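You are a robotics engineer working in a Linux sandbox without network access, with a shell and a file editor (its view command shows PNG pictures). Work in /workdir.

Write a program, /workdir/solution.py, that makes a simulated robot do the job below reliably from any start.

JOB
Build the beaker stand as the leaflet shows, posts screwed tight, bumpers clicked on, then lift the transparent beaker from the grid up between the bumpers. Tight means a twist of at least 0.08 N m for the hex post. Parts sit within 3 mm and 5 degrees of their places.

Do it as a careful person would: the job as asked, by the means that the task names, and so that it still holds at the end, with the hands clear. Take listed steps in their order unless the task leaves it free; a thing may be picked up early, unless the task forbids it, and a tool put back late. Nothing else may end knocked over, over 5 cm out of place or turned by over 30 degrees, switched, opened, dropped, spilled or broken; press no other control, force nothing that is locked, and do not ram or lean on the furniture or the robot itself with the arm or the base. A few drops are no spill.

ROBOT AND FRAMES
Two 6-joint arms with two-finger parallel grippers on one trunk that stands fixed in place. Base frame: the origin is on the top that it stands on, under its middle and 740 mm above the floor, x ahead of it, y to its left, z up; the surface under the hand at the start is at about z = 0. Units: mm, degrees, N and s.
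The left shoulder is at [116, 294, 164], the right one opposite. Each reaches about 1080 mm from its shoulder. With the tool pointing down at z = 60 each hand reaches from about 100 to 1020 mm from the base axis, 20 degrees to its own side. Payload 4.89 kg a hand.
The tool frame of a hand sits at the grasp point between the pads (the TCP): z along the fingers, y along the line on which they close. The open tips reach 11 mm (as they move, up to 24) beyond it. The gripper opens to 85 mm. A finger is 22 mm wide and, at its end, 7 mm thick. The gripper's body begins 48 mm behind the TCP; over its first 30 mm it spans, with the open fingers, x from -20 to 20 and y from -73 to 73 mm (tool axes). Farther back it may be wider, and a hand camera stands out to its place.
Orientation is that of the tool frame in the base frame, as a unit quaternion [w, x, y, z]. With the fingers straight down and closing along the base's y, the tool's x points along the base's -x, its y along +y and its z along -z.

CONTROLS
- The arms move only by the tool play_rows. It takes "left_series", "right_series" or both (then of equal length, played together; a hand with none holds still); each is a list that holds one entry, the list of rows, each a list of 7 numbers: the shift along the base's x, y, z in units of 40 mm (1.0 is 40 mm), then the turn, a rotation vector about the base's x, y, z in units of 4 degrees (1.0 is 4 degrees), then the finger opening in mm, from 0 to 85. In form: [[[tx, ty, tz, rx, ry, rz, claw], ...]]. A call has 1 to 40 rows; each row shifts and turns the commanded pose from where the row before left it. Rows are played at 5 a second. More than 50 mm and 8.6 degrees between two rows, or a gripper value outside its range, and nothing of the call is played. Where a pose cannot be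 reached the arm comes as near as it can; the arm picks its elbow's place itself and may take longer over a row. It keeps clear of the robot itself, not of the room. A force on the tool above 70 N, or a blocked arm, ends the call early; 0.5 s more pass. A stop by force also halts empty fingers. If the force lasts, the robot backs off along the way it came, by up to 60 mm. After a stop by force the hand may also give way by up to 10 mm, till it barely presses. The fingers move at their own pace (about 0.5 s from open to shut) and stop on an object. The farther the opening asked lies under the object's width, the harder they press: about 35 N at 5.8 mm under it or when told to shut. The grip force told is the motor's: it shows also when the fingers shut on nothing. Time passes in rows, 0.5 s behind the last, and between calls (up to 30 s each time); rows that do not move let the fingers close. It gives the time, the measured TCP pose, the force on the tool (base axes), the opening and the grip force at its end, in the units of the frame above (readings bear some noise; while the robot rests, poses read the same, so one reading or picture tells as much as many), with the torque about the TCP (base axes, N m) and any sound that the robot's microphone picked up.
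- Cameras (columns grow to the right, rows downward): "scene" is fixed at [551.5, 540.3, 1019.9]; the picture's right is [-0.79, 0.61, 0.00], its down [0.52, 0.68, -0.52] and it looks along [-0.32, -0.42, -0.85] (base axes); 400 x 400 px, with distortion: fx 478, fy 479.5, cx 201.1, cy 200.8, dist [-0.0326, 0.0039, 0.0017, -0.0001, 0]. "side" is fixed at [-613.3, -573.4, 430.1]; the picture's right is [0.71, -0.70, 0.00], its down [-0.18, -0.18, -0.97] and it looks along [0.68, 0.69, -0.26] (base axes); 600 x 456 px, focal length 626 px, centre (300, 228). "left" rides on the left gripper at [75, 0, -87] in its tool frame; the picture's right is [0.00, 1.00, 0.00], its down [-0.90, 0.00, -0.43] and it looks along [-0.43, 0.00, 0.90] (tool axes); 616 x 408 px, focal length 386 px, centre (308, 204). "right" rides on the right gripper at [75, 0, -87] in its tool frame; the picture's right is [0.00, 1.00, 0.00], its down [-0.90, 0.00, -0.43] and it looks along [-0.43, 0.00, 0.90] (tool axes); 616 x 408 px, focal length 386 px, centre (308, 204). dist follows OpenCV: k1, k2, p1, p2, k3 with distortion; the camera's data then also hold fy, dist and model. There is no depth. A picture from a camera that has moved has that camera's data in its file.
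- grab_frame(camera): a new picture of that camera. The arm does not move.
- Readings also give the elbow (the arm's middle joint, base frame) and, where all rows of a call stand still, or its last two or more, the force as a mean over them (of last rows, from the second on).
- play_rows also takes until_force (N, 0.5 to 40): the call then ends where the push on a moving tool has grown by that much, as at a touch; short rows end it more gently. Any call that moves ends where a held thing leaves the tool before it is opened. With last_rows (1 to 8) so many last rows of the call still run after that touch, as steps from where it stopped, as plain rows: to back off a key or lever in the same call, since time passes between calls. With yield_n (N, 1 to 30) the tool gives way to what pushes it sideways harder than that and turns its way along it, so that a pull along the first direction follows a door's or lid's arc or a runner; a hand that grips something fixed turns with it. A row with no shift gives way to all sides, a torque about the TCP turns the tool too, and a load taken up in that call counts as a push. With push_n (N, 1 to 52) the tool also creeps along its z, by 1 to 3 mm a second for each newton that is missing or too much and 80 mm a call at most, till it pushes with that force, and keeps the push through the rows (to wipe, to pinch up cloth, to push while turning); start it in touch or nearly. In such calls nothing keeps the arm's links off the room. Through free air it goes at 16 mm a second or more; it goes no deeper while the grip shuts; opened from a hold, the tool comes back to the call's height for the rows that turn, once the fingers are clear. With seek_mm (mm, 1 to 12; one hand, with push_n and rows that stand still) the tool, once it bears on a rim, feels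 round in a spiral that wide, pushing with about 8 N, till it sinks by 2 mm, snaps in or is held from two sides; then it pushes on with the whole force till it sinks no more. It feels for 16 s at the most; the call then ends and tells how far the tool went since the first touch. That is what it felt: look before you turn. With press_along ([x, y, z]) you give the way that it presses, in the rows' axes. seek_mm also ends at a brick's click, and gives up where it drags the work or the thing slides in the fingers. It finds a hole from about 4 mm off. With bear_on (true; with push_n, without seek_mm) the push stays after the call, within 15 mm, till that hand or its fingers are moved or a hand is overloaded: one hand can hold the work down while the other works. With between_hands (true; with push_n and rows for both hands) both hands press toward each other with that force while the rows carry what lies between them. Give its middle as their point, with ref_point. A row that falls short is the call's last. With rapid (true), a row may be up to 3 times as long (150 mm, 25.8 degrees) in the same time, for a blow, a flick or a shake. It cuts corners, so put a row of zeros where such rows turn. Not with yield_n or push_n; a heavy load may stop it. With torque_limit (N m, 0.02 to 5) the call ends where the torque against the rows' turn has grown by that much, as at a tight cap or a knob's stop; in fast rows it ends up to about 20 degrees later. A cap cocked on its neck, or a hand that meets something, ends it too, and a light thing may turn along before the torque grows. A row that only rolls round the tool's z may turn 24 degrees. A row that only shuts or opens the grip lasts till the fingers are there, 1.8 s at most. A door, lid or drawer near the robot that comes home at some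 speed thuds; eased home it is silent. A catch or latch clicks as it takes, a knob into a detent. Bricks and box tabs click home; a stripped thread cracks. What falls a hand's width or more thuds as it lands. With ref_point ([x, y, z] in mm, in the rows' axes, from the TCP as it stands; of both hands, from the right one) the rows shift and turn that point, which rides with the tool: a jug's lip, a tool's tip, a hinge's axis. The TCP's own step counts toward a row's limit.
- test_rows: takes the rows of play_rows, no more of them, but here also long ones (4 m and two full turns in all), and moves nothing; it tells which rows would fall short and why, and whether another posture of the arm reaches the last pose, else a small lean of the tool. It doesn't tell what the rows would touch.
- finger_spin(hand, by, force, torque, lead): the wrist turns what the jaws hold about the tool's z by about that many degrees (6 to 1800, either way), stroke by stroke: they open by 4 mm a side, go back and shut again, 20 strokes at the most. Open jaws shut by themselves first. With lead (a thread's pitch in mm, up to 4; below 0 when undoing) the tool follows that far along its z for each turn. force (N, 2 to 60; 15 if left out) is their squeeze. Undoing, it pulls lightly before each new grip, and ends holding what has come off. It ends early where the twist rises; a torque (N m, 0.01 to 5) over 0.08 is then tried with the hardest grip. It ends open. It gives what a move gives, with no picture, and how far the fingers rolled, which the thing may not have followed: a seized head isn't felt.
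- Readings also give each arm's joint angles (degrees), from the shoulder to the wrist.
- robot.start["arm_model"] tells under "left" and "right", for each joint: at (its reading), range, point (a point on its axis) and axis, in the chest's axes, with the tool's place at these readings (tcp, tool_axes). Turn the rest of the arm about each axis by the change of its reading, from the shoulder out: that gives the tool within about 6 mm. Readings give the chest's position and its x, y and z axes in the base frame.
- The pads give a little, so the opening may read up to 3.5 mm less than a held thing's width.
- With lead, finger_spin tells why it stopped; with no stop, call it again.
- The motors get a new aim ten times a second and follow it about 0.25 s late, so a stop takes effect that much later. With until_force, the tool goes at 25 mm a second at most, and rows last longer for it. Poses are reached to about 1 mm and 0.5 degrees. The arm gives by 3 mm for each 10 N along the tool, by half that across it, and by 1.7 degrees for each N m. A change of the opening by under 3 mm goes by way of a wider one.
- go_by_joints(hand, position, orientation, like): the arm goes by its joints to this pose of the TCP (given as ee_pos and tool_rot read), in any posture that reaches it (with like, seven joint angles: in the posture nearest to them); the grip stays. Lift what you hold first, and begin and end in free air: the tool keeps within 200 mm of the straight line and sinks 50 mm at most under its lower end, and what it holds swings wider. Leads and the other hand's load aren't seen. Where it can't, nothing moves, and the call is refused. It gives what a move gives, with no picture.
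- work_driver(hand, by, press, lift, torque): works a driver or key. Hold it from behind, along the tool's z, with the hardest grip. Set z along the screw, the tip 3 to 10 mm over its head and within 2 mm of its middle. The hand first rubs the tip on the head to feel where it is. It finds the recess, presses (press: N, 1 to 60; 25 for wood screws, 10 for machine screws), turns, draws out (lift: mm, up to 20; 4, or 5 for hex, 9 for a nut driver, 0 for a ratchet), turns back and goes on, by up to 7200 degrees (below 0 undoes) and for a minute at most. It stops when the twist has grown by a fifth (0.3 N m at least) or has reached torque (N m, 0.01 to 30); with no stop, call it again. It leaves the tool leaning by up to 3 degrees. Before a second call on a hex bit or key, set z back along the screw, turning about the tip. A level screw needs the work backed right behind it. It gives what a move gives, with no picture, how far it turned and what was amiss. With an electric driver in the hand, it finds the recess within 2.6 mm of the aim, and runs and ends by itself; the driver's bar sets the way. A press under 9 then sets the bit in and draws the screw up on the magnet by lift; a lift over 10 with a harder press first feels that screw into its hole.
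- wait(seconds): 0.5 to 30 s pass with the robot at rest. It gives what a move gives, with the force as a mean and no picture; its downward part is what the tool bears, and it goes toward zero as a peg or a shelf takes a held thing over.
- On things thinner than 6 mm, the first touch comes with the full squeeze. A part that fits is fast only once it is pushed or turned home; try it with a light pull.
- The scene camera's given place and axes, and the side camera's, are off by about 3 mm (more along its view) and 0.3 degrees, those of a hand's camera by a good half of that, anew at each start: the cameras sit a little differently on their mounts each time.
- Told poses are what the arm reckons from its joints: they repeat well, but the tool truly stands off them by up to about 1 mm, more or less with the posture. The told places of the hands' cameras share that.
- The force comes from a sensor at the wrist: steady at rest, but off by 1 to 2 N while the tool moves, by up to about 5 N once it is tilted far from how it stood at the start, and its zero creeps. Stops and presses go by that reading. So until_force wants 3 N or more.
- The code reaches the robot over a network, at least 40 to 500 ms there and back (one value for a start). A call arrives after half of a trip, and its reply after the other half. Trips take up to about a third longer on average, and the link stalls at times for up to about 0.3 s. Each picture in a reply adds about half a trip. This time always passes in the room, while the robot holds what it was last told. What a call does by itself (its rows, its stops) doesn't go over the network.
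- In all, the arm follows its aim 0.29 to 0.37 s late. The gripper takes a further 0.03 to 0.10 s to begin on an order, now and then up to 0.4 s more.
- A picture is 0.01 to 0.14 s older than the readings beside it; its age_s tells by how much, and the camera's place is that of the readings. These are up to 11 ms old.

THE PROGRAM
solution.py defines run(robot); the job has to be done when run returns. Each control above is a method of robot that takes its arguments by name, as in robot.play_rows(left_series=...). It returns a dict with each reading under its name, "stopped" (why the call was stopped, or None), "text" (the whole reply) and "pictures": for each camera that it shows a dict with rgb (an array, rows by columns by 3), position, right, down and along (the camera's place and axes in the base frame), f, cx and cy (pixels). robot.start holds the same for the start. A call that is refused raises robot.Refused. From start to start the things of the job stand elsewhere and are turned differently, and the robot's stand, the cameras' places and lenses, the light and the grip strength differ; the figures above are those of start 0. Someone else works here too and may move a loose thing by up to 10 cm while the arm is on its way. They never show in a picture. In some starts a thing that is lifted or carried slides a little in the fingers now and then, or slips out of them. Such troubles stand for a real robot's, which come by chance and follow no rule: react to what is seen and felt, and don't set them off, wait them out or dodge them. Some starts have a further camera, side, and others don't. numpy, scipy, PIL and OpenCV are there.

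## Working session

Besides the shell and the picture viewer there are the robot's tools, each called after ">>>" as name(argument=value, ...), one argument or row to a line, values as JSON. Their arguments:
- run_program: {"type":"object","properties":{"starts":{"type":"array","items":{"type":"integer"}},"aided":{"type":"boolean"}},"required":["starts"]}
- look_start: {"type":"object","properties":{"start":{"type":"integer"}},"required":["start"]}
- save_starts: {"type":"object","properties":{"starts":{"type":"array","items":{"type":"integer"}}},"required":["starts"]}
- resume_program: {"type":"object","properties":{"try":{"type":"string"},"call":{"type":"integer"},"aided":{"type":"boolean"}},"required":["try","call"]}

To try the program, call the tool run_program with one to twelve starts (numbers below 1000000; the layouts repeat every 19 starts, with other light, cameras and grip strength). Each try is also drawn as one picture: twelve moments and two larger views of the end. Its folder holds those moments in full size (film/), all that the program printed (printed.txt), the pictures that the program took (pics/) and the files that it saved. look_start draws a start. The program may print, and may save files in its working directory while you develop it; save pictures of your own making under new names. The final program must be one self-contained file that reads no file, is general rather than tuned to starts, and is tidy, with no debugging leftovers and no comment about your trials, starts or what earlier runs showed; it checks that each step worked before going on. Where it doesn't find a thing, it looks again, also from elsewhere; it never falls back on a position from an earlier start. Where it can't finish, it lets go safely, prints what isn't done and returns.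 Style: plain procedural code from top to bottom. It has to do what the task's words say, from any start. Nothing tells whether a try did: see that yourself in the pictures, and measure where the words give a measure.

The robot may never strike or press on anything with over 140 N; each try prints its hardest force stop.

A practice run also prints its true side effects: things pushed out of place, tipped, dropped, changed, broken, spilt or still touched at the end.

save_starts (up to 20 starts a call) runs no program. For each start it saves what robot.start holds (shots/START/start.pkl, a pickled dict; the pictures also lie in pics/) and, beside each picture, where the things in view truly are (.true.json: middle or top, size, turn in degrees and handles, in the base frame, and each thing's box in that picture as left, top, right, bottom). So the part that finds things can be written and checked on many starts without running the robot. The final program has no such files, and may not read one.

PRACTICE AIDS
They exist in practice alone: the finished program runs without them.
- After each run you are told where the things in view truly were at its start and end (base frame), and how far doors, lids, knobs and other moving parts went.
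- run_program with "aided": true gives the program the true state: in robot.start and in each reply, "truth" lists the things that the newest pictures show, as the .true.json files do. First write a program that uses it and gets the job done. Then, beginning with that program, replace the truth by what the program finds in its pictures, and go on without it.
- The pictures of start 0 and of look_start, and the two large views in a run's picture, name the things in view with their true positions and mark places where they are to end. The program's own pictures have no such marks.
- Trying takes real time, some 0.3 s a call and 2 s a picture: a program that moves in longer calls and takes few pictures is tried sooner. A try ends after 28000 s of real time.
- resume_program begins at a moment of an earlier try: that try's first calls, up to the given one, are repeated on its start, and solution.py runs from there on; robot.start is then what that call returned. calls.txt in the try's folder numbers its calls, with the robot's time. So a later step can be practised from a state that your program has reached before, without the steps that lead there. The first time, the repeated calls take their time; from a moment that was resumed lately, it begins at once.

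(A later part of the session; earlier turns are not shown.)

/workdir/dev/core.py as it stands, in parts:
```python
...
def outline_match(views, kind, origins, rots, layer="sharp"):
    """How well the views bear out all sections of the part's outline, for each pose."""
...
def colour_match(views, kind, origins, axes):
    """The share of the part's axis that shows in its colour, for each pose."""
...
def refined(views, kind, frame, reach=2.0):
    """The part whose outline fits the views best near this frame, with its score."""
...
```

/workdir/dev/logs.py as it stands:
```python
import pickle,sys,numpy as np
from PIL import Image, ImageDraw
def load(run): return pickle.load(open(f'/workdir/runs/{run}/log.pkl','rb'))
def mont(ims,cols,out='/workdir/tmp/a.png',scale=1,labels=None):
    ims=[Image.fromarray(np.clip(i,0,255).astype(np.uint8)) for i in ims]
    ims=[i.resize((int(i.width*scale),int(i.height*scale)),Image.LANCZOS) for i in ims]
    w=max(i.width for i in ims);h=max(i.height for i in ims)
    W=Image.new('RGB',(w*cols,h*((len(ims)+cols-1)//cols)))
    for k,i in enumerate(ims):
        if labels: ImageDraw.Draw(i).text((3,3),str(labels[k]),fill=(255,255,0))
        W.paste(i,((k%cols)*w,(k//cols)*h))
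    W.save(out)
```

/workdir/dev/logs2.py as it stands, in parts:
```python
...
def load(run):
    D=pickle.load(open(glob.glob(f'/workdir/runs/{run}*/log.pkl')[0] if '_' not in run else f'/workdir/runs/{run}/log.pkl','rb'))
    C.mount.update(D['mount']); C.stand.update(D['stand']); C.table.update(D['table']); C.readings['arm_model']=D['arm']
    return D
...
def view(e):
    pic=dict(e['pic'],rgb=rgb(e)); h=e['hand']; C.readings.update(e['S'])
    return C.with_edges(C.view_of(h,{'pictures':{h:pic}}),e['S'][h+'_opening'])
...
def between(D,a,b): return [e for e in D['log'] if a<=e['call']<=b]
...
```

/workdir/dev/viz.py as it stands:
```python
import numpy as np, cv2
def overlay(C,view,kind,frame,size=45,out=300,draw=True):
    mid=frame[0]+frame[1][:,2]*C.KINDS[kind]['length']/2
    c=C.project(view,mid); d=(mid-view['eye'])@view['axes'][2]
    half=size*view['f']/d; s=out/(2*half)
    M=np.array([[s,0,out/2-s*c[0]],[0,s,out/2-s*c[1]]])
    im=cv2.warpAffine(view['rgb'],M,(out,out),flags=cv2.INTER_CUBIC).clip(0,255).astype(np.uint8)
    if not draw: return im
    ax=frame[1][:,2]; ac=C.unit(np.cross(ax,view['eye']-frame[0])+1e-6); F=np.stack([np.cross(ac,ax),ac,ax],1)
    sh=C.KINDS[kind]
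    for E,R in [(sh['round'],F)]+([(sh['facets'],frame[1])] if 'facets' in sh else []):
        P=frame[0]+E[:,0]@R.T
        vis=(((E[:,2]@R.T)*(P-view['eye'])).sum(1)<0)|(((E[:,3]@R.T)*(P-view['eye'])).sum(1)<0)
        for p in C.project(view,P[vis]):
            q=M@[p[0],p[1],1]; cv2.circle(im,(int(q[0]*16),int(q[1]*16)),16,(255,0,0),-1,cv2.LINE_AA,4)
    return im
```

```bash
cd /workdir && cat > tmp/d4.py <<'E'
import sys; sys.path.insert(0,'/workdir/dev')
from logs2 import *
from viz import overlay
D=load('016_start1'); E=between(D,174,186); V=[view(e) for e in E]
print([(t['centre'],t['yaw']) for t in E[0]['truth'] if t['name']=='hex post'])
p=C.refined(V[:3],'hex post',(np.array([467.,172,0]),np.eye(3))); print(p)
fr=p['frame']
for v in V: print(C.outline_match([v],'hex post',fr[0][None],fr[1][None]),C.colour_match([v],'hex post',fr[0][None],fr[1][None,:,2]))
ims=[overlay(C,v,'hex post',fr,55,330,False) for v in V]+[cv2.cvtColor(overlay(C,dict(v,rgb=np.dstack([v['colours']['steel'][...,0]*255]*3)),'hex post',fr,55,330,False),cv2.COLOR_BGR2RGB) for v in V]
mont(ims,4)
E
python3 tmp/d4.py
```

```text
[([419.0, -151.0, 51.0], -150.0), ([317.0, -151.0, 51.0], -90.0), ([342.0, -16.0, 22.0], 3.0), ([467.0, 172.0, 38.0], -60.0)]
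{'kind': 'hex post', 'frame': (array([466.8, 171.7,  -1.3]), array([[ 1., -0.,  0.],
       [ 0.,  1.,  0.],
       [ 0.,  0.,  1.]])), 'score': np.float64(0.20638033208240622)}
[0.3] [0.3]
[0.4] [0.3]
[0.4] [0.3]
[0.3] [0.5]
```

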